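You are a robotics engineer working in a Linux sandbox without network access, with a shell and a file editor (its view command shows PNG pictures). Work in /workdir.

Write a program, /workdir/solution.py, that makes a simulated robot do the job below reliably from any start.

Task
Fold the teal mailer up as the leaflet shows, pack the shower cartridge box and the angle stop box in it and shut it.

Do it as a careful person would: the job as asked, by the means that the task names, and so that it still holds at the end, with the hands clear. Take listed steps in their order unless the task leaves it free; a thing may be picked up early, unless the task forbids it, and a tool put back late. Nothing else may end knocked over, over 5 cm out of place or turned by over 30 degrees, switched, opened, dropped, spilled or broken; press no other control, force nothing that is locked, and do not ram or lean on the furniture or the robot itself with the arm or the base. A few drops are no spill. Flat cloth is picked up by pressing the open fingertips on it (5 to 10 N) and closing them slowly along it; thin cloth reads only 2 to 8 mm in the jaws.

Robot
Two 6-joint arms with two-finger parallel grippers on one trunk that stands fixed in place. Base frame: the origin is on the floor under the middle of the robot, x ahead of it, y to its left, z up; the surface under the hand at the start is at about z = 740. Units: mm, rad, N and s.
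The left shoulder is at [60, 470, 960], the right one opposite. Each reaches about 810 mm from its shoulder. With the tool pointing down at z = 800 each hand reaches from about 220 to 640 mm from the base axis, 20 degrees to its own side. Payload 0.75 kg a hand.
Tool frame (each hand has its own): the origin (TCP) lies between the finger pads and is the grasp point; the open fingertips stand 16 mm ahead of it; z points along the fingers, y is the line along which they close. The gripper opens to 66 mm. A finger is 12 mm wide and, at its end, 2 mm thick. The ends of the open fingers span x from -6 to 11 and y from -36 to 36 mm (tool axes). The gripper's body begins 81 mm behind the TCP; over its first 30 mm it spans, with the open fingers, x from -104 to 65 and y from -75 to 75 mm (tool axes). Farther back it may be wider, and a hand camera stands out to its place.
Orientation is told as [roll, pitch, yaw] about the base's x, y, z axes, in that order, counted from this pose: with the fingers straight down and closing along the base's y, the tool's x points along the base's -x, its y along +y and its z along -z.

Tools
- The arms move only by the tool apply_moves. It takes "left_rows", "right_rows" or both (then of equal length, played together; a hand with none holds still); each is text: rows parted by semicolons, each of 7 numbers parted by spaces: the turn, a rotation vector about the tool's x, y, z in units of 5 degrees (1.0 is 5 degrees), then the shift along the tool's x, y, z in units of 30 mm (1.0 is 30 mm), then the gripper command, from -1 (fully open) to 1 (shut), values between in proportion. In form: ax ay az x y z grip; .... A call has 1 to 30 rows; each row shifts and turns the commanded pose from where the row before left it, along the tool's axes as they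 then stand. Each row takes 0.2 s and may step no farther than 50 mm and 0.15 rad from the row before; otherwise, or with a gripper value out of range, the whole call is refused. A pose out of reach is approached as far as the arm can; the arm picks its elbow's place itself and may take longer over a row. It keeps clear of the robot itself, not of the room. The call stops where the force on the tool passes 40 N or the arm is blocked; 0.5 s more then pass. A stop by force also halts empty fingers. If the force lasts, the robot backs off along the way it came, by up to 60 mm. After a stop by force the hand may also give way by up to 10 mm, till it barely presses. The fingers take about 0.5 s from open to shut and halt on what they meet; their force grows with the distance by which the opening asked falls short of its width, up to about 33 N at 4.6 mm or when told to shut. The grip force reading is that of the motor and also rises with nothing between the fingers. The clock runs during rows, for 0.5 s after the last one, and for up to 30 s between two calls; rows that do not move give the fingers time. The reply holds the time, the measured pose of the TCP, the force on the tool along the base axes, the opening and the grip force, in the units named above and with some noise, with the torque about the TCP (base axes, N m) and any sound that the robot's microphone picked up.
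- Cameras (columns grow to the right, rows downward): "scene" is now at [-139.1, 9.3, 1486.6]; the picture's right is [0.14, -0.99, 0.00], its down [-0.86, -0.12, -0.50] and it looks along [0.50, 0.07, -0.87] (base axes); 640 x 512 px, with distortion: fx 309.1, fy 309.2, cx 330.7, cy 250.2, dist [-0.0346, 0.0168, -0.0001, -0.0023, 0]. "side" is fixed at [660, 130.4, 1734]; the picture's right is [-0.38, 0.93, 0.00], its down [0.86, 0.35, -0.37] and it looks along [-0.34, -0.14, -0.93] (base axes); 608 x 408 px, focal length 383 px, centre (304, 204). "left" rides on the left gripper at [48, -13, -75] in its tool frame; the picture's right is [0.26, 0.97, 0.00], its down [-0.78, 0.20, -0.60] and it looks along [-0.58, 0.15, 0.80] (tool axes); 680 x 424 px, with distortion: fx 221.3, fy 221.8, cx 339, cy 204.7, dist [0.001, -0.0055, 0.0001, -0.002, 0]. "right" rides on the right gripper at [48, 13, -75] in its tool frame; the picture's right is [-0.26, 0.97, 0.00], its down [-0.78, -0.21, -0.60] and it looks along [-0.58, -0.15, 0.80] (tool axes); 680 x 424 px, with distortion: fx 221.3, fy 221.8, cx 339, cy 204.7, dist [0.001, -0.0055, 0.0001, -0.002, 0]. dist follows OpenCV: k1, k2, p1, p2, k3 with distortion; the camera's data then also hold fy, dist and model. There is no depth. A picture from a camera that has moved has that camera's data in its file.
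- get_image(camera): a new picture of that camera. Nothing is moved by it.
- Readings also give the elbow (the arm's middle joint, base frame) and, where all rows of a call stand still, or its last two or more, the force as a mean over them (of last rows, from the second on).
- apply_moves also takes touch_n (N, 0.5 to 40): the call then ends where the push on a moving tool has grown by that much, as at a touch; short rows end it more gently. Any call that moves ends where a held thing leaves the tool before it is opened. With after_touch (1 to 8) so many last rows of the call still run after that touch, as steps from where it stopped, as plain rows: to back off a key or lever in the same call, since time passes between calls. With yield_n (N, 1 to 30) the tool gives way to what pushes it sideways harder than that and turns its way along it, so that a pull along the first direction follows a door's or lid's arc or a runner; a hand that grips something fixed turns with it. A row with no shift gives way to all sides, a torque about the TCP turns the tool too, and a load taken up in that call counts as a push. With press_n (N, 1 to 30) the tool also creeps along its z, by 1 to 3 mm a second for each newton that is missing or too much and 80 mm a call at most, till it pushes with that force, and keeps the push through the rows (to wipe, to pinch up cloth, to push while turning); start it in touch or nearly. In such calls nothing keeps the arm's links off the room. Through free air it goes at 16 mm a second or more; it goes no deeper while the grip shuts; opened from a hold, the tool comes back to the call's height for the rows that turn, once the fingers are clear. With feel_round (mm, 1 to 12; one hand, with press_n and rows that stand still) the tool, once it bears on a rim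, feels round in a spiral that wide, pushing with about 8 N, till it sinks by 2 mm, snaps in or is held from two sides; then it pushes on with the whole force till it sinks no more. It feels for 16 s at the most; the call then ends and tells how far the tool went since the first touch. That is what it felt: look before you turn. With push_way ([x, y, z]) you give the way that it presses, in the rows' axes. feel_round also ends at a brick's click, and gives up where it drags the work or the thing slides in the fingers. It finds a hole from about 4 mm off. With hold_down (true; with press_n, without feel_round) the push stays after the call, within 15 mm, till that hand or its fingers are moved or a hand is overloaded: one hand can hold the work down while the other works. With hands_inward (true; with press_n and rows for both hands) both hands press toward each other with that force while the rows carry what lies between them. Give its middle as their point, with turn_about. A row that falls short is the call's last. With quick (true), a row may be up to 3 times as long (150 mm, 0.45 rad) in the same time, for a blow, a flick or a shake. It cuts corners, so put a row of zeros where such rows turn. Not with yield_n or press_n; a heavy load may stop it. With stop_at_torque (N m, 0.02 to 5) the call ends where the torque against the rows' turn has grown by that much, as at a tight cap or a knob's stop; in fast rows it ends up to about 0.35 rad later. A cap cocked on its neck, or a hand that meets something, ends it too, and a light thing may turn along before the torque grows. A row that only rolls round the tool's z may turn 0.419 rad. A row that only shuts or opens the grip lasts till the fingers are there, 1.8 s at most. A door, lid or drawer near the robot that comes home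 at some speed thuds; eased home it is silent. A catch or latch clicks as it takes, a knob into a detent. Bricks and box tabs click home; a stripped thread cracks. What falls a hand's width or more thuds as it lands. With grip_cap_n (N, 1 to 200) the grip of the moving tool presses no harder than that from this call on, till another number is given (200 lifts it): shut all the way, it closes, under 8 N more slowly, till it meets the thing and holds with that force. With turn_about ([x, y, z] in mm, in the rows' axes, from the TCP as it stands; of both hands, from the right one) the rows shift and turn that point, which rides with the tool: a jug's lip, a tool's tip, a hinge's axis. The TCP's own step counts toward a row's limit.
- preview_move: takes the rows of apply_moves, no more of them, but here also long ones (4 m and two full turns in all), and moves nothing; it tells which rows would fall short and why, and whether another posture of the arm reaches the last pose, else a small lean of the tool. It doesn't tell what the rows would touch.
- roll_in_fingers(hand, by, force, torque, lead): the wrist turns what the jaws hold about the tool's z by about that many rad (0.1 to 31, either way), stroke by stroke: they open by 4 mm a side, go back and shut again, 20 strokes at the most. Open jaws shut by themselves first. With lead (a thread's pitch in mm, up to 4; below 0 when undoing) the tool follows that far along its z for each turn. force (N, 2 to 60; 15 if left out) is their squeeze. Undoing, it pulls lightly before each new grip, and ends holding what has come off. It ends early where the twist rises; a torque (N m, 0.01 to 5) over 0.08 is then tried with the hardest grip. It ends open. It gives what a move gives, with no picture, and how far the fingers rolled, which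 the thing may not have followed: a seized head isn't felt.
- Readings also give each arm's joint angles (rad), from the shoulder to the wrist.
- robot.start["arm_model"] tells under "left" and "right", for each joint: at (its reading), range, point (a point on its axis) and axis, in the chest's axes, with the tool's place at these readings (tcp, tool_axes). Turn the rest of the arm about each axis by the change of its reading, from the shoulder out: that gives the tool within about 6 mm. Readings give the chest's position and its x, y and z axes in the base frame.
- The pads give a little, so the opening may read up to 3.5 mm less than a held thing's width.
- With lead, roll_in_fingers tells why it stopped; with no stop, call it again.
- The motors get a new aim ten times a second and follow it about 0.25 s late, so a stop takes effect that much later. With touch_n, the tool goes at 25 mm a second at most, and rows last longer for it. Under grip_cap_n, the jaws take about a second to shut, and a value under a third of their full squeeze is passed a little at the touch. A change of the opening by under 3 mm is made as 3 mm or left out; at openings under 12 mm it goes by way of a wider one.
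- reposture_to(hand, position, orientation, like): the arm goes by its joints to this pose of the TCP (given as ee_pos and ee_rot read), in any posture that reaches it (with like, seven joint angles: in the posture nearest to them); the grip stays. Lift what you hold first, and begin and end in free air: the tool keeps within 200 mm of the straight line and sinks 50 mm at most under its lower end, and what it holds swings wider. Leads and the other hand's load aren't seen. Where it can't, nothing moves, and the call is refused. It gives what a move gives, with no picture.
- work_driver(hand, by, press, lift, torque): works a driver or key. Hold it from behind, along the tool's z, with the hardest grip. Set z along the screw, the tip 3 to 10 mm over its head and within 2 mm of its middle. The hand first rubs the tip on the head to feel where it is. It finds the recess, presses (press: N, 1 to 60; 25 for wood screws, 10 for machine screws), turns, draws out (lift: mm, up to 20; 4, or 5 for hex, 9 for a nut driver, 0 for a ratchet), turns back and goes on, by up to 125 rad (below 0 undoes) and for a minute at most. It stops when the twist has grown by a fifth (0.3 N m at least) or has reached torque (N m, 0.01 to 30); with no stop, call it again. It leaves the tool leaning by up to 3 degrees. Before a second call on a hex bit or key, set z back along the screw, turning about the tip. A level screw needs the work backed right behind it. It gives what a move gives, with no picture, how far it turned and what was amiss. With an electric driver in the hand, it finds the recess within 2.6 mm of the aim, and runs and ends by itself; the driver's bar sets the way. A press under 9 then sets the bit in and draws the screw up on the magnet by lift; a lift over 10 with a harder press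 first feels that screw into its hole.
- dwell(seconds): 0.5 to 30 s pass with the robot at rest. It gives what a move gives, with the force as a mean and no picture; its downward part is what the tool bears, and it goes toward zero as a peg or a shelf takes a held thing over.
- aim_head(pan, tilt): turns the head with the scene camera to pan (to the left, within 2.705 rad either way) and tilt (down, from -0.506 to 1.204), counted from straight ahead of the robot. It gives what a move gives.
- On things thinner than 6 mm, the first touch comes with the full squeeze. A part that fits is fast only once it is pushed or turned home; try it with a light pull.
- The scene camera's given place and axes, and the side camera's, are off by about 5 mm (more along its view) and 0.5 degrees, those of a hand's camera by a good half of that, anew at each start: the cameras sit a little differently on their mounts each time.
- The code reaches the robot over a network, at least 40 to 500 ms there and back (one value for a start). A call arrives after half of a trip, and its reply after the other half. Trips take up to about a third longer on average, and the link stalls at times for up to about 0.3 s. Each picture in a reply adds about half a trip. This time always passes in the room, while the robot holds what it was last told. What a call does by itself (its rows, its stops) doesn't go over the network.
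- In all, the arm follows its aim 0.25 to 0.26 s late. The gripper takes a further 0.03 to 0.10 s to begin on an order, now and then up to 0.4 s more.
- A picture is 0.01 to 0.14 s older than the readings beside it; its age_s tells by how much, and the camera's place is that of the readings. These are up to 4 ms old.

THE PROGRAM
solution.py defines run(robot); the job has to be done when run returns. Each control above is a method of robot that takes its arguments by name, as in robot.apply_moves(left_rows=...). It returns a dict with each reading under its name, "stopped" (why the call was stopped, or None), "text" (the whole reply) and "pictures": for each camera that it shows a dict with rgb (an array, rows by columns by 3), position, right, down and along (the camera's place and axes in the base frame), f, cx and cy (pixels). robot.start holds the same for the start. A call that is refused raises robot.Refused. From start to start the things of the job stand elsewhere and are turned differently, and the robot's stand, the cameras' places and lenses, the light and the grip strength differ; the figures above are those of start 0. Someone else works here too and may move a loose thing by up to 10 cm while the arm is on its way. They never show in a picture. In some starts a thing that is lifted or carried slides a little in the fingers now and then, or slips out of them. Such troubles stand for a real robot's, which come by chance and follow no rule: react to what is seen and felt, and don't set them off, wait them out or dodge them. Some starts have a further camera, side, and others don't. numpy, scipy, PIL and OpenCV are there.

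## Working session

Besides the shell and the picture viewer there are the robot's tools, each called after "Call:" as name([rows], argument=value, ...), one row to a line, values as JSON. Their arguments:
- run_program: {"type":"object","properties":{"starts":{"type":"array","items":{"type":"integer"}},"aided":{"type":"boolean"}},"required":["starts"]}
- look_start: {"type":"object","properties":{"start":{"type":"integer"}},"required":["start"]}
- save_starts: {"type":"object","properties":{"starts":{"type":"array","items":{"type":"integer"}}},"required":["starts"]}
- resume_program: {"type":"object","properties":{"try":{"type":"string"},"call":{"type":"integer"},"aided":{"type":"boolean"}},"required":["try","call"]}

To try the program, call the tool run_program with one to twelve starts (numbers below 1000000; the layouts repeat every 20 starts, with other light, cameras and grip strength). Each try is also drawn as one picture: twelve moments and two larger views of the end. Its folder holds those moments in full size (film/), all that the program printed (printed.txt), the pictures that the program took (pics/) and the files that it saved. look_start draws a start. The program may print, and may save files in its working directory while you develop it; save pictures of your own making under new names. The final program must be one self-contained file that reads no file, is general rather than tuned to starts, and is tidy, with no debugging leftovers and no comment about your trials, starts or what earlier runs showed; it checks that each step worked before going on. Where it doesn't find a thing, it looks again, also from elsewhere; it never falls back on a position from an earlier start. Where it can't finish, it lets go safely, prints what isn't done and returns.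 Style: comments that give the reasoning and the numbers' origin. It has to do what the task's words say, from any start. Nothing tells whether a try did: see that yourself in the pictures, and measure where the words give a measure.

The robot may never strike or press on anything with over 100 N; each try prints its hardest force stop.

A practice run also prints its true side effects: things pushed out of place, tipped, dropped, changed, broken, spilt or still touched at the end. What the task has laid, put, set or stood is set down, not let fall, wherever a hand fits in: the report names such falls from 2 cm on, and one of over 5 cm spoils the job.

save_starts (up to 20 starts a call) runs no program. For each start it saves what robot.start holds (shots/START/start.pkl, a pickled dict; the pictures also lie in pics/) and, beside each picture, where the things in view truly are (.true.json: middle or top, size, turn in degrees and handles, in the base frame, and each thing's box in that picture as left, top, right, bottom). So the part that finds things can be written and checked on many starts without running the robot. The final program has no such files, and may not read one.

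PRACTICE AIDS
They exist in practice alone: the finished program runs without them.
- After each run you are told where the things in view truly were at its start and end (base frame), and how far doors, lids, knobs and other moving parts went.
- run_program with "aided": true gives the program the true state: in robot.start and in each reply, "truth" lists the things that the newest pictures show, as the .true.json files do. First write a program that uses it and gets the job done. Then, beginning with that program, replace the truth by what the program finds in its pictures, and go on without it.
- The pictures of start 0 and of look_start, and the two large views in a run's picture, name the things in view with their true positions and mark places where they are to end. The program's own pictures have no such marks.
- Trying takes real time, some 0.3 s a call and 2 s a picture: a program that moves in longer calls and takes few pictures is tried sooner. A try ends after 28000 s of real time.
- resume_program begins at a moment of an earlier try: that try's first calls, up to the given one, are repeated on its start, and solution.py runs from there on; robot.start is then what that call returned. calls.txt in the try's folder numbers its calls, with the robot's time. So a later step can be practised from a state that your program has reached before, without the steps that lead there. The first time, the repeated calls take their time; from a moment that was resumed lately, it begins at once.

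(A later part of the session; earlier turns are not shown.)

```bash
cd /workdir && wc -l dev/*.py && sed -n 1,330p dev/f_job.py
```

```text
    70 dev/a_math.py
    94 dev/b_model.py
   225 dev/c_arm.py
   427 dev/d_sight.py
    71 dev/e_bot.py
   935 dev/f_job.py
   192 dev/lib.py
   112 dev/vis.py
    17 dev/x1.py
    31 dev/x10.py
    29 dev/x11.py
    30 dev/x12.py
    17 dev/x13.py
     9 dev/x14.py
    12 dev/x15.py
     7 dev/x16.py
     7 dev/x17.py
    11 dev/x18.py
    13 dev/x19.py
    23 dev/x2.py
     4 dev/x20.py
    26 dev/x21.py
     2 dev/x22.py
     9 dev/x3.py
    14 dev/x30.py
    14 dev/x31.py
     5 dev/x4.py
    25 dev/x5.py
    30 dev/x6.py
    27 dev/x7.py
    25 dev/x8.py
    31 dev/x9.py
   105 dev/z_debug.py
  2649 total

# ------------------------------------------------------------------ the job
# Pairs of spots on small outer flaps, opposite each other.
FAR_SPOTS = [((-180, 0), (180, 0)), ((0, 228), (0, -76)), ((-112, -74), (112, 74)), ((112, -74), (-112, 74))]
WORK_SPOT, WORK_YAW = vec(355, 0, TABLE), -90
WAITING_SPOTS = {'left': vec(495, 335, TABLE), 'right': vec(495, -375, TABLE)}
TURNING_SPOT = vec(378, -40, TABLE)  # that circle clears the leaflet and both boxes here


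def spring(angle):
    """Degrees by which a crease springs back from this bend."""
    return min(angle, 10.6 + 0.36 * angle)


def strain(angle, rest):
    """A crease's moment at this angle, in N mm for each mm of its length."""
    return 1.15 * np.clip((angle - rest) / spring(overbend(rest)), 0, 1)


def overbend(rest):
    """The bend from which a crease springs back to `rest`."""
    return 16.6 + rest / 0.64


class Job(Bot):
    def __init__(self, robot):
        super().__init__(robot)
        self.boxes = Box('shower cartridge box', (80, 36, 34), (1, -2, 0.5)), Box('angle stop box', (58, 44, 32), (0, 1, -2.1))
        self.views, self.troubled = [], False

    # --- looking
    def park(self, *arms):
        """Out of the head camera's way."""
        for arm in arms:
            arm.work_with(TIP)
        self.fly({arm: arm.swing_way(vec(330, -arm.side * 400, 960), slant(EY * arm.side, 80, arm.side), opening=OPEN)
                  for arm in arms})

    def view_way(self, arm, out, ahead, height, dip):
        """The way to a pose beside the working spot from which the hand's camera sees the mailer."""
        R = frame(slant(EY * arm.side, dip, 1)[:, 2], EX)
        arm.work_with(TIP)
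        return arm.swing_way(WORK_SPOT + vec(ahead, -arm.side * out, height), min((R, R @ rot(EZ, 180)), key=lambda R: R[2, 0]), opening=OPEN)

    def survey(self):
        """Look the mailer over with all three cameras; if they do not make it out, again from elsewhere."""
        self.sight.loosen()
        for pose, least in (((135, -20, 150, 65), 0.6), ((200, 0, 130, 50), 0.55), ((170, 20, 210, 70), 0.45)):
            ways = {arm: self.view_way(arm, *pose) for arm in self.arms if not arm.force.any()}
            self.fly(ways)
            self.views = [self.sight.view(camera) for camera in ('scene', 'left', 'right')]
            if self.sight.find(self.views, least):
                return
        raise Trouble('the cameras do not make out the mailer')

    def find_blank(self):
        self.park(*self.arms)
        for pan, tilt in ((0, 0.9), (0.4, 1.05), (-0.4, 1.05), (0, 1.05)):
            if self.sight.find([self.sight.view('scene')], 0.6, anywhere=True):
                return
            self.call('aim_head', pan=pan, tilt=tilt)
        raise Trouble('the flat mailer is not to be seen')

    def locate(self, box, arm):
        """Find a box with the head camera, or else with the hand's from above its side of the table."""
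        self.park(arm)
        if box.find(self.sight.view('scene')):
            return
        for x, y in ((340, 320), (480, 320), (380, 150)):
            p = vec(x, -arm.side * y, TABLE + 220)
            arm.fly(arm.swing_way(p, self.upright(arm, p, EY)))
            if box.find(self.sight.view(arm.hand)):
                return
        raise Trouble(f'the {box.name} is not to be seen')

    def show_blank(self, arm):
        """Show a hand's camera the flat blank from several sides; gives the number of pictures that fit."""
        middle, s, seen = self.sight.point(*HUB), arm.side, 0
        spot = vec(np.clip(middle[0] - 50, 310, 390), np.clip(middle[1], -70, 70), TABLE)
        arm.work_with(TIP)
        # out to the side, forward, height, turn of the heading, dip, roll about the fingers
        for out, ahead, height, turn, dip, roll in (
                (90, -10, 150, 0, 85, 0), (60, 0, 80, -45, 80, -30), (60, 20, 70, 0, 55, -60),
                (110, 0, 70, 0, 40, 0), (50, 30, 60, 20, 45, 0), (30, 10, 60, 10, 65, 50),
                (80, 0, 70, -10, 75, 85), (60, -20, 120, 0, 70, 10)):
            R = slant(heading(s * (90 + turn)), dip, s) @ rot(EZ, s * roll)
            try:
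                arm.fly(arm.swing_way(spot + vec(ahead, -s * out, height), R))
            except Trouble as trouble:
                print(trouble)
                continue
            seen += self.sight.calibrate(arm.hand)
        self.park(arm)
        return seen

    def calibrate(self, arm):
        """Learn the arm's errors from the blank, which must lie still meanwhile."""
        sight = self.sight
        for tries_left in (2, 1, 0):
            before = sight.x.copy(), sight.P.copy()
            if self.show_blank(arm) >= 4 and (sight.confirms(sight.view('scene')) or not tries_left):
                return
            self.say('calibration repeated')
            sight.believe(*before)
            self.find_blank()
        raise Trouble(f'the {arm.hand} camera does not make out the blank')

    def touch_down(self, spots, push, opening=0, above=70 * EZ):
        """Set the fingertips on the card; spots gives each arm its place and tool axes."""
        for arm, (_, R) in spots.items():
            arm.work_with(TIP + 6 * EX if opening else TIP - EY * np.sign(R[2, 1]) * 2)
        self.fly({arm: arm.swing_way(p + above, R, opening=opening) for arm, (p, R) in spots.items()})
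        self.press({arm: p for arm, (p, _) in spots.items()}, push)

    def press(self, spots, push):
        self.fly({arm: [dict(p=p + 7 * EZ)] for arm, p in spots.items()}, within=2)
        self.play({arm: [dict(p=p, force=-2 * EZ, step=4), dict(force=-push * EZ, n=2)] for arm, p in spots.items()})

    def lift_off(self, *arms, by=60):
        self.fly({arm: [dict(n=2), dict(p=arm.p + 8 * EZ, step=4), dict(p=arm.p + by * EZ)] for arm in arms})

    def drag(self, spots, shift, turn, push=5):
        """Shift and turn the mailer about its hub under the fingertips, which grip it better than the table does."""
        sight = self.sight
        hub = sight.point(*HUB)

        def carried(p, t):
            return hub + shift * t + rot(EZ, turn * t) @ (p - hub)

        self.touch_down(spots, push)
        # The card creeps behind the fingers by about an eighth of the way, more if they hurry.
        steps = np.linspace(0, 1.12 + 2 / max(abs(turn), np.linalg.norm(shift), 6), 3 + int(max(np.linalg.norm(shift) / 4, abs(turn) / 1.5)))
        self.play({arm: [dict(p=carried(p, t), force=push * (0.6 * unit(carried(p, t + 0.01) - carried(p, t)) - EZ))
                         for t in steps[1:]] for arm, (p, _) in spots.items()})
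        self.say('drag %s %.0f' % (shift, turn), *spots)
        self.lift_off(*spots)
        sight.expect_place(carried(sight.centre(), 1), sight.yaw() + turn, 12, 6)

    def placed(self, slack):
        """Nearer, the hands would meet the robot's deck; farther or aside, some poses are out of reach."""
        x, y, _ = self.sight.centre() - WORK_SPOT
        return -5 < x < 7 + 6 * slack and abs(y) < 10 + 4 * slack and abs(wrap(WORK_YAW - self.sight.yaw())) < 4 + 2 * slack

    def drag_blank(self):
        """One stroke that brings the flat blank nearer to the working pose."""
        sight = self.sight
        hub, left = sight.point(*HUB), wrap(WORK_YAW - sight.yaw())
        shift = (WORK_SPOT + rot(EZ, WORK_YAW) @ HUB if abs(left) <= 50 else TURNING_SPOT) - hub
        # One finger only shifts the blank; it takes two, far apart, to turn it.
        if np.linalg.norm(shift) > 50 or abs(left) < 4:
            turn, spots = 0, {self.left if hub[1] + shift[1] / 2 > 0 else self.right: hub + CARD * EZ}
        else:
            turn = np.clip(left, -50, 50)
            pairs = [[sight.point(*spot, CARD) for spot in pair[::way]] for pair in FAR_SPOTS for way in (1, -1)]
            pair = max(pairs, key=lambda p: unit(p[0] - p[1]) @ heading(90 - 0.56 * turn))
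            # Set down a little behind, the fingers creep over the middles of their flaps.
            spots = {arm: p - np.cross(EZ, p - hub) * np.radians(turn) / 16 for arm, p in zip(self.arms, pair)}
        # The hands lean away from the robot's deck at near spots, from the leaflet at far ones.
        self.drag({arm: (p, slant(heading(arm.side * (90 + (380 - p[0]) / 9)), 60, arm.side)) for arm, p in spots.items()}, shift, turn)

    def pin(self, arm, x, y, way, dip, push, flip=1):
        self.touch_down({arm: (self.sight.point(x, y, CARD), slant(way, dip, arm.side * flip))}, push)

    def abreast(self, arm, dip):
        """Tool axes for reaching in from the arm's own side, the fingers side by side, the bulky part on top."""
        X, Y, _ = self.sight.axes()
        R = frame(slant(-arm.side * X, dip, 1)[:, 2], Y)
        return min((R, R @ rot(EZ, 180)), key=lambda R: R[2, 0])

    def hold_flap(self, arm):
        """Hold the blank down by the flat outer wall on the arm's own side, between the ears."""
        if not arm.force.any():
            self.touch_down({arm: (self.sight.point(arm.side * 114, -15, CARD), self.abreast(arm, 41))}, 16, 30)

    def hold_floor(self, arm):
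        """A lone, slanting fingertip may stick in the card and lift the blank; two side by side keep it down."""
        self.touch_down({arm: (self.sight.point(arm.side * 30, 25, CARD), self.abreast(arm, 41))}, 10, 30)

    def pinch(self, arm, crease, out, length, start, end, up, helper=None):
        """Fold a flap up with one hand: one fingertip pins the card, the other pad takes the flap's edge.

        crease: a point on it; out: the level way from there to the flap; start, end: the flap's angles.
        """
        back = 6
        pin, axis = crease - out * back + CARD * EZ, np.cross(out, EZ)
        along = max(length * sind(start) - 0.3, 0)

        def grasp(angle):
            x, z = back + length * cosd(angle) + 1.5 * sind(angle), length * sind(angle) - 1.5 * cosd(angle) - 1.2
            tilt = np.degrees(np.arctan2(z, x) - np.arcsin(along / np.hypot(x, z)))
            return rot(axis, tilt) @ slant(-out, 90, up), np.sqrt(x * x + z * z - along ** 2) - 0.1 * along

        def pose(R, width):
            return dict(p=pin - R[:, 1] * up * (width - span) / 2, R=R)

        R, span = grasp(start)
        arm.work_with(TIP + EY * up * span / 2)
        wide = min(span + 8, OPEN)
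        over = pose(R, wide)['p']
        arm.fly(arm.swing_way(over + (25 + along) * EZ, R, opening=wide))
        arm.fly([dict(p=over + 5 * EZ)], within=1.2)
        arm.follow([dict(p=over, force=-2 * EZ, step=3), dict(force=-11 * EZ, n=2)])
        self.S['w'] = span
        arm.follow([dict(p=pin, opening=span - 11, n=5)], grip_cap_n=7)
        o = f'pinch w{arm.gap():.1f}/{span:.1f} F{arm.felt()[2]:.0f} |'
        for i, angle in enumerate(np.linspace(start, end, 2 + int((end - start) / 11))[1:]):
            R, width = grasp(angle)
            self.S['w'] = width
            arm.follow([dict(pose(R, width), opening=width - 12, n=2)], grip_cap_n=10 if i else 7)
            o += f' {angle:.0f}:{self.tr()} w{arm.gap() - width:.0f}'
            if arm.gap() < width - 9:
                break
        if helper:
            self.hold_floor(helper)
        self.S['w'] = 0
        # Take the weight off first: a finger that opens while it presses digs into the card.
        wide = min(arm.gap() + 12, OPEN)
        clear = pose(R, wide)['p'] + 5 * EZ
        arm.follow([dict(force=0 * EZ, opening=arm.gap(), n=2), dict(p=arm.p + 5 * EZ, n=2), dict(p=clear, opening=wide, n=2)])
        arm.fly([dict(p=arm.p + 55 * EZ)])
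        if helper:
            self.unpin(helper)
        self.say(o)

    def sweep(self, arm, holder, way):
        """Play a way with forces, the holder bracing against their level part."""
        down, ways = holder.force[2] * EZ, {arm: [dict(point, n=1, step=50) for point in way]}
        if down.any():
            ways[holder] = [dict(force=down - 0.4 * point['force'] * vec(1, 1, 0)) for point in way]
        self.play(ways)

    def hold(self, seconds):
        """A crease that is held bent springs back less."""
        for start in range(0, seconds, 30):
            self.call('dwell', seconds=min(seconds - start, 30))

    def hold_front(self, arm, x, lean=18):
        """Grip the upright front wall by its faces; returns the grip's place and axes."""
        sight = self.sight
        p = sight.posed('front', vec(x, -80, CARD / 2), {})[0]
        Q = sight.posed('front', EZ, {'front': max(sight.angle('front'), 80)})[1]
        down = rot(Q[:, 2], lean * arm.side) @ Q[:, 1]
        R = min((frame(down, Q[:, 2] * s) for s in (1, -1)), key=lambda R: abs(arm.kin.posture(p, R)[5]))
        arm.work_with(TIP)
        arm.fly(arm.swing_way(p - 55 * down, R, opening=28))
        arm.fly([dict(p=p)], within=2)
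        arm.follow([dict(opening=0, n=4)], grip_cap_n=200)
        return p, R

    def slide(self):
        """Take the mailer to its working pose by the upright front wall."""
        sight = self.sight
        # A side flap that stands half raised is in the way of the hand on that side.
        arm = min(self.arms, key=lambda arm: (sight.angle('outer' + END[arm.side]) > 30 and 'outer' + END[arm.side] not in sight.fast,
                                              arm.side * sight.centre()[1]))
        centre, spot, turn = sight.centre(), WORK_SPOT + 2 * EX, wrap(WORK_YAW - sight.yaw())
        p, R = self.hold_front(arm, arm.side * 25, 8)
        arm.fly([dict(p=centre + (spot - centre) * t + rot(EZ, turn * t) @ (p - centre), R=rot(EZ, turn * t) @ R, step=4)
                 for t in np.linspace(0, 1, 9)[1:]], within=2)
        arm.fly([dict(opening=24, n=3), dict(p=arm.p - 60 * arm.R[:, 2])])
        sight.expect_place(spot, WORK_YAW, 6, 4)
        self.say('slid')

    def start_back(self, arm, holder, top=60):
        """The back wall has no free edge, so it is pinned flat and the floor is swung up from it."""
        sight, side = self.sight, arm.side
        X, Y, _ = sight.axes()
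        self.pin(holder, -side * 60, 72, rot(EZ, -20 * side) @ X * side, 47, 10)
        p, R = self.hold_front(arm, side * 52)
        crease = sight.point(0, 51.5, CARD / 2)

        def swung(angle):
            Q = rot(X, -angle)
            return dict(p=crease + Q @ (p - crease), R=rot(X, -0.8 * angle) @ R,
                        force=Q @ EZ * strain(angle, 0) * 180 / 103)

        arm.follow([swung(angle) for angle in np.linspace(0, top, 13)[1:]])
        self.say('swung', arm, holder)
        rest = top - spring(top)
        arm.follow([dict(swung(angle), force=0 * EZ) for angle in np.linspace(top, rest, 6)[1:]])
        holder.fly([dict(n=2), dict(p=holder.p + 8 * EZ, step=4), dict(p=holder.p + 110 * EZ - side * 110 * X)])
        arm.fly([dict(swung(angle), force=0 * EZ) for angle in np.linspace(rest, 0, 6)[1:]])
        # Left alone now, the blank may tip over onto its lid.
        self.hold_flap(holder)
        arm.fly([dict(opening=30, n=3), dict(p=p - 60 * R[:, 2])])
        sight.expect('back', rest, 5)
        self.say('back started')

    def push_back(self, arm, holder, top, hold=30):
        """Take the lid between the open fingers, from the side, and carry it over until the back wall is at `top`."""
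        sight, side = self.sight, arm.side
        X, Y, _ = sight.axes()
        rest = sight.angle('back')
        self.hold_flap(holder)
        along = slant(rot(EZ, -5 * side) @ X * -side, 16, side)[:, 2]

        def touch(angle, bent, clear=0):
            # The finger slides toward the crease as it goes, so that its friction holds the floor down.
            reach = np.interp(angle, (25, 135), (176, 140))
            p, Q = sight.posed('lid', vec(side * 68, reach, -clear), {'back': angle, 'lid': sight.angle('lid') + 9 * bent})
            roll = np.interp(angle, (25, 135), (35, 86))  # as far as the wrist's range allows
            return dict(p=p, R=frame(along, side * rot(X, roll) @ EZ), force=Q[:, 2] * 2 * bent)

        arm.work_with(TIP - EY * side * OPEN / 2)
        first = touch(rest, 0, 18)
        arm.fly(arm.swing_way(first['p'] + side * 80 * X + 60 * EZ, first['R'], opening=OPEN))
        arm.fly([dict(p=first['p'] + side * 75 * X), dict(p=first['p'])])
        for part in np.array_split(np.linspace(rest, top, 27), 3):
            self.sweep(arm, holder, [touch(angle, strain(angle, rest) / 1.15) for angle in part])
            self.say('push %.0f' % part[-1], arm, holder)
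        self.hold(hold)
        self.say('held', arm)
        rest = top - spring(top)
        self.sweep(arm, holder, [touch(angle, strain(angle, rest) / 1.15) for angle in np.linspace(top, rest - 12, 14)])
        self.say('back', arm, holder)
        self.fly({arm: [dict(p=arm.p + side * 90 * X)],
                  holder: [dict(n=2), dict(p=holder.p + 8 * EZ, step=4), dict(p=holder.p + 70 * EZ - side * 100 * X)]})
        sight.expect('back', rest, 5)
        self.say('back')

    def push_front(self, arm, holder, top, hold=30):
        sight, side = self.sight, arm.side
        X, Y, _ = sight.axes()
        rest = sight.angle('front')
        self.pin(holder, -side * 50, 20, side * X, 45, 11)

        def touch(angle):
            edge, Q = sight.posed('front', vec(side * 35, -102, 0), {'front': angle})
            slope = max(angle, 84)
            steep = np.interp(angle, (30, 60), (0.8, 0.3))
```

```bash
cd /workdir && sed -n 330,640p dev/f_job.py
```

```text
            steep = np.interp(angle, (30, 60), (0.8, 0.3))
            return dict(p=edge - 9 * (EZ * sind(slope) - Y * cosd(slope)),
                        force=(Q[:, 2] + steep * Q[:, 1]) * strain(angle, rest) * 180 / 45)

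        R = frame(-EZ, Y * side)
        R = min((R, R @ rot(EZ, 180)), key=lambda R: -R[:, 0] @ X * side)
        arm.work_with(TIP - EY * 20 * np.sign(R[:, 1] @ Y))
        first = touch(rest)['p'] - 8 * Y
        arm.fly(arm.swing_way(first + 60 * EZ, R, opening=40))
        arm.fly([dict(p=first)], within=2)
        for part in np.array_split(np.linspace(rest, top, 24), 3):
            self.sweep(arm, holder, [touch(angle) for angle in part])
            self.say('push %.0f' % part[-1], arm, holder)
        self.hold(hold)
        self.say('held', arm)
        rest = top - spring(top)
        self.sweep(arm, holder, [dict(touch(angle), force=0 * EZ) for angle in np.linspace(top, rest - 10, 9)])
        self.lift_off(arm, by=70)
        sight.expect('front', rest, 5)
        self.hold_floor(arm)
        self.lift_off(holder, by=70)
        self.unpin(arm)
        self.say('front')

    def way_off(self, holder):
        lifted = holder.p + 7 * EZ
        return [dict(n=2), dict(p=lifted, step=4), dict(p=lifted - 100 * holder.R[:, 2])]

    def unpin(self, *holders):
        self.fly({holder: self.way_off(holder) for holder in holders})

    def push_ears(self, arm, holder, top=150, hold=20):
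        """Fold one side's ears in with the open fingers side by side; in the end they wedge both ears at once."""
        sight, side = self.sight, arm.side
        X, Y, _ = sight.axes()
        self.hold_flap(holder)
        R = self.abreast(arm, 36)
        arm.work_with(TIP)

        def touch(wall, angle):
            way, ear = (1 if wall == 'back' else -1), wall + ' ear' + END[side]
            # Sliding down the ear, the finger's friction holds the floor on the table.
            # Pushed any higher, the ear would pull its wall past upright and jam on the floor.
            height, reach = np.interp(angle, (0, top), (20, 14)), np.interp(angle, (40, 110), (127, 124))
            lean = np.interp(angle, (0, 20, 110, top), (0, 7, 7, 0))
            p, Q = sight.posed(ear, vec(side * reach, way * (51.5 + height), 0), {ear: angle, wall: min(sight.angle(wall) + lean, 88)})
            x, y, z = sight.axes() @ (p - Q[:, 2] * np.interp(angle, (90, 150), (0, 2.5)) - sight.centre())
            opening = min(2 * way * y, OPEN)
            return dict(p=sight.point(x, y - way * opening / 2, z), opening=opening,
                        force=Q[:, 2] * np.interp(angle, (0, 20, 90, 120), (0, 1.5, 1.5, 0)) - side * X * np.interp(angle, (90, 120), (0, 1.5)))

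        for wall, last in (('back', 125), ('front', top)):
            first = touch(wall, -16)
            clear = first['p'] + side * 45 * X
            arm.fly(arm.swing_way(clear + 50 * EZ, R, opening=OPEN) if wall == 'back' else [dict(p=arm.p + side * 45 * X, opening=OPEN)])
            arm.fly([dict(p=clear), dict(p=first['p'])], within=3)
            for part in np.array_split(np.linspace(-10, last, 27), 3):
                self.sweep(arm, holder, [touch(wall, angle) for angle in part])
                self.say('ear %.0f' % part[-1], arm, holder)
            if wall == 'front':
                self.hold(hold)
                self.say('held', arm)
            self.sweep(arm, holder, [dict(touch(wall, angle), force=0 * EZ) for angle in np.linspace(last, 45, 10)])
            self.say('ear', arm)
        self.fly({arm: [dict(p=arm.p + side * 30 * X + 20 * EZ), dict(p=arm.p + side * 60 * X + 80 * EZ)], holder: self.way_off(holder)})
        for wall in ('front', 'back'):
            sight.expect(wall + ' ear' + END[side], 90, 8)

    def side_edge(self, side, angles, y=0):
        """The side flap's free edge at these angles of its three creases."""
        return self.sight.posed('inner' + END[side], vec(side * 199.5, y, 0),
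                                {name + END[side]: angle for name, angle in zip(('outer', 'rim', 'inner'), angles)})

    def raise_side(self, arm, holder):
        """Run the lower of the open fingers under the side flap and lift it upright."""
        sight, side = self.sight, arm.side
        X = sight.axes()[0] * side
        rests = vec(*(sight.angle(name + END[side]) for name in ('outer', 'rim', 'inner')))
        dip = 30

        def touch(outer, bent, depth=20):
            angles = vec(outer, *(rests[1:] + 8 * bent))
            edge, Q = self.side_edge(side, angles, -10)
            slope = max(angles.sum(), dip - 6)
            p = edge - depth * (X * cosd(slope) + EZ * sind(slope))
            return dict(p=np.r_[p[:2], max(p[2], TABLE + 3.5)], force=Q[:, 2] * 1.3 * bent)

        arm.work_with(TIP - EY * side * OPEN / 2)
        first = touch(rests[0], 0)['p']
        first[2] = max(first[2] - 8, TABLE + 2.5)
        arm.fly(arm.swing_way(first + 35 * X + 50 * EZ, slant(-X, dip, side), opening=OPEN))
        arm.fly([dict(p=first + 35 * X + 4 * EZ)], within=1.5)
        arm.follow([dict(p=first + 30 * X), dict(p=first, step=4)])
        self.say('under', arm)
        for part in np.array_split(np.linspace(rests[0], 97, 24), 3):
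            self.sweep(arm, holder, [touch(angle, strain(angle, rests[0]) / 1.15) for angle in part])
            self.say('side %.0f' % part[-1], arm, holder)
        self.hold(10)
        self.sweep(arm, holder, [touch(angle, 0) for angle in np.linspace(90, 35, 10)])
        arm.fly([dict(p=arm.p + 45 * X), dict(p=arm.p + 55 * X + 70 * EZ)])
        sight.expect('outer' + END[side], 50, 6)
        self.say('side')

    def roll_side(self, arm, holder, closing):
        """One finger rolls the inner wall over; the other then closes on the outer wall from outside."""
        sight, side = self.sight, arm.side
        X = sight.axes()[0] * side
        rests = vec(*(sight.angle(name + END[side]) for name in ('outer', 'rim', 'inner')))

        def touch(angles, clear=0, depth=None):
            total = sum(angles)
            dip, depth = np.interp(total, (70, 130, 180, 235), (78, 70, 70, 95)), depth or np.interp(total, (110, 160, 220), (16, 20, 18))
            edge, Q = self.side_edge(side, angles, -23)
            slope = max(total, dip + 17)
            tip = edge - depth * (X * cosd(slope) + EZ * sind(slope)) + clear * X
            R = slant(-X, dip, -side)
            outward = side * R[:, 1]
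            thick = np.interp(total, (150, 210), (2, 0))
            opening = min((95 - (tip - sight.centre()) @ X) / sind(dip), OPEN) if total > 175 else OPEN
            return dict(p=tip + outward * (opening / 2 + thick), R=R, opening=opening,
                        force=Q[:, 2] * np.interp(total, (rests.sum(), 120, 180, 230), (0, 2, 2.5, 0)))

        arm.work_with(TIP)
        first = touch(rests, 14)
        arm.fly(arm.swing_way(first['p'] + 50 * EZ, first['R'], opening=OPEN))
        arm.fly([dict(p=first['p'])], within=2)
        stages = [rests, (90, rests[1] + 10, rests[2] + 10), (90, 90, max(rests[2] + 12, 25)), (90, 97, 50)]
        for a, b in zip(stages, stages[1:]):
            self.sweep(arm, holder, [touch(angles) for angles in np.linspace(a, b, 13)[1:]])
            self.say('roll %s' % np.array(b), arm, holder)
            if b is stages[1]:
                for point in closing:
                    holder.follow([point])
                    self.say('ears held', holder)
            if b is stages[2] and sight.angle('outer' + END[-side]) > 60:
                # The hands would meet from here on, and the flap is now pushed downward anyway.
                self.unpin(holder)
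                self.park(holder)
        self.sweep(arm, holder, [touch(stages[-1], depth=depth) for depth in (15, 12, 9, 6, 4)])
        self.say('low', arm)
        shut = sight.point(side * 90, -23, 11)
        for cap in (20, 30):
            arm.follow([dict(p=shut - X * 3, opening=0, force=0 * EZ, n=4)], grip_cap_n=cap)
            self.say('shut', arm)
            if arm.gap() < 11:
                break
        arm.follow([dict(p=shut, R=slant(-X, 91, -side), n=3)], grip_cap_n=7)
        self.say('level', arm)
        for down in (2, 4, 6, 7):
            arm.follow([dict(p=shut - down * EZ, force=-min(3 * down, 10) * EZ, n=3)])
            self.say('seat', arm)
        arm.follow([dict(n=3)], grip_cap_n=4)
        self.say('soft', arm)
        arm.follow([dict(force=0 * EZ, n=2), dict(opening=16, n=3)])
        self.say('open', arm)
        arm.follow([dict(opening=50, n=3)])
        self.say('open', arm)
        self.lift_off(arm, by=90)
        if holder.force.any():
            self.unpin(holder)
        for name in ('outer', 'rim', 'inner'):
            sight.expect(name + END[side], 90, 3)
        for wall in ('front', 'back'):
            sight.expect(wall, 89, 2)

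    def hold_ears(self, arm):
        """Press the two ears of the arm's own side down, which draws the front and back walls upright.

        A side flap cannot pass the wing of an upright back wall, so this stops at 83 degrees and gives the rest of the way.
        """
        sight, side = self.sight, arm.side
        X, Y, _ = sight.axes()
        R = self.abreast(arm, 25)
        arm.work_with(vec(19.5, 0, -20))  # the fingers' underside, 36 mm from their tips

        def corners(upright):
            a, b = (sight.posed(wall + ' ear' + END[side], vec(side * 113, way * 98.5, CARD / 2), {wall: 92} if upright else {})[0]
                    for wall, way in (('back', 1), ('front', -1)))
            return np.r_[(a + b) / 2, (a - b) @ Y]

        start, end = corners(False), corners(True)
        # There the fingers' middles lie 19 mm farther apart than their pads. They close by 4 mm more
        # than the ears' corners come together, for what they slip.
        wide = min(start[3] - 19, OPEN)
        start[3], end[3] = wide, wide - (start[3] - end[3]) - 4
        arm.fly(arm.swing_way(start[:3] + 50 * EZ, R, opening=wide))
        arm.fly([dict(p=start[:3] + 6 * EZ)], within=1.5)
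        arm.follow([dict(p=start[:3], force=-11 * EZ, n=4)])
        self.say('on ears', arm)
        way = [dict(p=state[:3], opening=state[3], n=2) for state in np.linspace(start, end, 5)[1:]]
        early = int(np.interp(83, (min(sight.angle('back'), 83), 92), (0.3, len(way) + 0.3)))
        for point in way[:early]:
            arm.follow([point])
            self.say('ears held', arm)
        return way[early:]

    # --- the two boxes
    def upright(self, arm, p, closing, lean=0):
        """Tool axes for fingers that point down and close along `closing`, the wrist leaning forward by `lean`."""
        def awkward(R):
            roll = abs(arm.kin.posture(p, R)[5])
            return roll + 20 * (roll > 2.9) + R[0, 0] * lean / 3  # the bulky part goes to the side with room

        R = frame(rot(EY, lean) @ -EZ, closing)
        return min((R, R @ rot(EZ, 180)), key=awkward)

    def pick(self, box, arm):
        """Take a box across its width and bring it, low over the table, to its waiting spot."""
        sight, wide, aimed = self.sight, min(box.size[1] + 20, OPEN), None
        arm.work_with(TIP)
        for _ in range(6):
            walled = sight.fast and (np.abs(sight.axes() @ (box.p - sight.centre()))[:2] < (150, 110)).all()
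            # The hand leans away from the robot's deck, the leaflet or the open lid.
            lean = -18 if walled else np.interp(box.p[0], (240, 320, 500, 580), (18, 0, 0, -18))
            R = self.upright(arm, box.p, box.R[:, 1], lean)
            p = box.p + R[:, 2] * (box.size[2] / 2 - 13 - abs(R[2, 1]) * wide / 3)
            if aimed and np.linalg.norm(p - aimed[0]) < 5 and abs(R[:, 0] @ aimed[1][:, 1]) < 0.1 and R[:, 1] @ aimed[1][:, 1] > 0:
                break
            aimed = p, R
            arm.fly(arm.swing_way(p - R[:, 2] * 100, R, opening=wide) if np.linalg.norm(logm(R.T @ arm.R)) > 0.5 or np.linalg.norm(arm.p - p) > 110
                    else [dict(R=R, opening=wide)])
            arm.fly([dict(p=p - R[:, 2] * 45)], within=1.5)
            if not box.find(sight.view(arm.hand)):
                raise Trouble(f'the {box.name} is not where it was')
            self.say_box('seen', box)  # DEV
        else:
            raise Trouble(f'the {box.name} is not made out clearly')
        arm.fly([dict(p=p - R[:, 2] * 25, R=R), dict(p=p, step=9)])
        self.S['w'] = box.size[1]  # DEV
        arm.follow([dict(opening=0, n=12)], grip_cap_n=9)
        self.say('gripped', arm)
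        arm.load = box
        # The pads have lined the box up with themselves and drawn it to their middle.
        tcp, R = arm.true_pose()
        box.R = frame(box.R[:, 2] - R[:, 1] * (R[:, 1] @ box.R[:, 2]), R[:, 1])
        box.p = box.p + R[:, 1] * (R[:, 1] @ (tcp - box.p))
        self.note_grip(arm)
        lift = 70 if walled else 18
        self.carry(arm, [dict(p=arm.p + lift * EZ, step=8)])
        spot = WAITING_SPOTS[arm.hand] + (box.size[2] / 2 + 18) * EZ
        self.carry(arm, [dict(p=np.r_[spot[:2], arm.p[2]], R=frame(-EZ, R[:, 1]), step=14), dict(p=spot, step=14)])

    def note_grip(self, arm):
        """From now on the arm steers the box's middle."""
        tcp, R = arm.true_pose()
        arm.work_with((arm.load.p - tcp) @ R)
        arm.load.in_hand = R.T @ arm.load.R

    def carry(self, arm, way, within=None):
        self.check_grip(arm)
        arm.fly(way, within)
        self.check_grip(arm)
        self.say('carried', arm)

    def check_grip(self, arm):
        if abs(arm.gap() - arm.load.size[1]) > 6:
            raise Trouble(f'the {arm.load.name} is not in the fingers')

    def look_in_hand(self, arm):
        """See whether the box has slid in the fingers."""
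        box, (tcp, R) = arm.load, arm.true_pose()
        box.p, box.R = tcp + R @ arm.tip, R @ box.in_hand
        if box.find_held(self.sight.view(arm.hand), tcp, R):
            self.note_grip(arm)
        self.say_box('in hand', box)  # DEV

    def landing(self, arm, spot):
        """Where the held box's middle must go to touch down and then settle flat on this spot."""
        box = arm.load
        R = arm.R @ box.in_hand
        corners = box.corners(np.zeros(3), R)
        foot = corners[corners[:, 2].argmin()]
        axis = np.cross(R[:, 2], EZ) + 1e-9
        settled = rot(axis, np.degrees(np.arcsin(min(np.linalg.norm(axis), 1)))) @ foot
        return spot + settled * vec(1, 1, 0) - foot

    def set_down(self, arm, spot):
        box = arm.load
        self.look_in_hand(arm)
        p = self.landing(arm, spot)
        self.carry(arm, [dict(p=p + 9 * EZ, step=6)], within=1.5)
        self.carry(arm, [dict(p=p + 0.5 * EZ, step=2)])
        arm.load = None
        self.S['w'] = 0  # DEV
        arm.work_with(TIP)
        arm.follow([dict(opening=box.size[1] + 8, n=4)])
        self.say('let go', arm)
        back = -arm.R[:, 2]
        arm.fly([dict(p=arm.p + 25 * back, step=5), dict(p=arm.p + 25 * back + 70 * EZ)])

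    def put_aside(self, box, arm):
        self.pick(box, arm)
        self.carry(arm, arm.swing_way(arm.p, self.upright(arm, arm.p, EY)))
        self.set_down(arm, WAITING_SPOTS[arm.hand])

    def make_room(self, box, arm):
        """Hands reach in low from the sides, so each box waits on a spot that they do not pass."""
        self.locate(box, arm)
        self.repeat(f'putting the {box.name} aside', lambda slack: np.linalg.norm((box.p - WAITING_SPOTS[arm.hand])[:2]) < 35 + 15 * slack,
                    lambda: self.put_aside(box, arm), 4, look=lambda: self.locate(box, arm))

    def put_in(self, box, arm, x, closing):
        """Set a box down inside, x from the middle, the fingers closing along that axis of the mailer."""
        sight, side = self.sight, arm.side
        self.locate(box, arm)
        self.pick(box, arm)
        X, Y, _ = sight.axes()
        # The hand leans away from the upright lid and turns its bulky part away from it.
        R = frame(rot(X, 18) @ -EZ, sight.axes()[closing])
        R = max((R, R @ rot(EZ, 180)), key=lambda R: R[:, 0] @ (Y + side * X))
        self.carry(arm, arm.swing_way(arm.p, frame(-EZ, rot(EZ, -15 * side) @ R[:, 1])))
```

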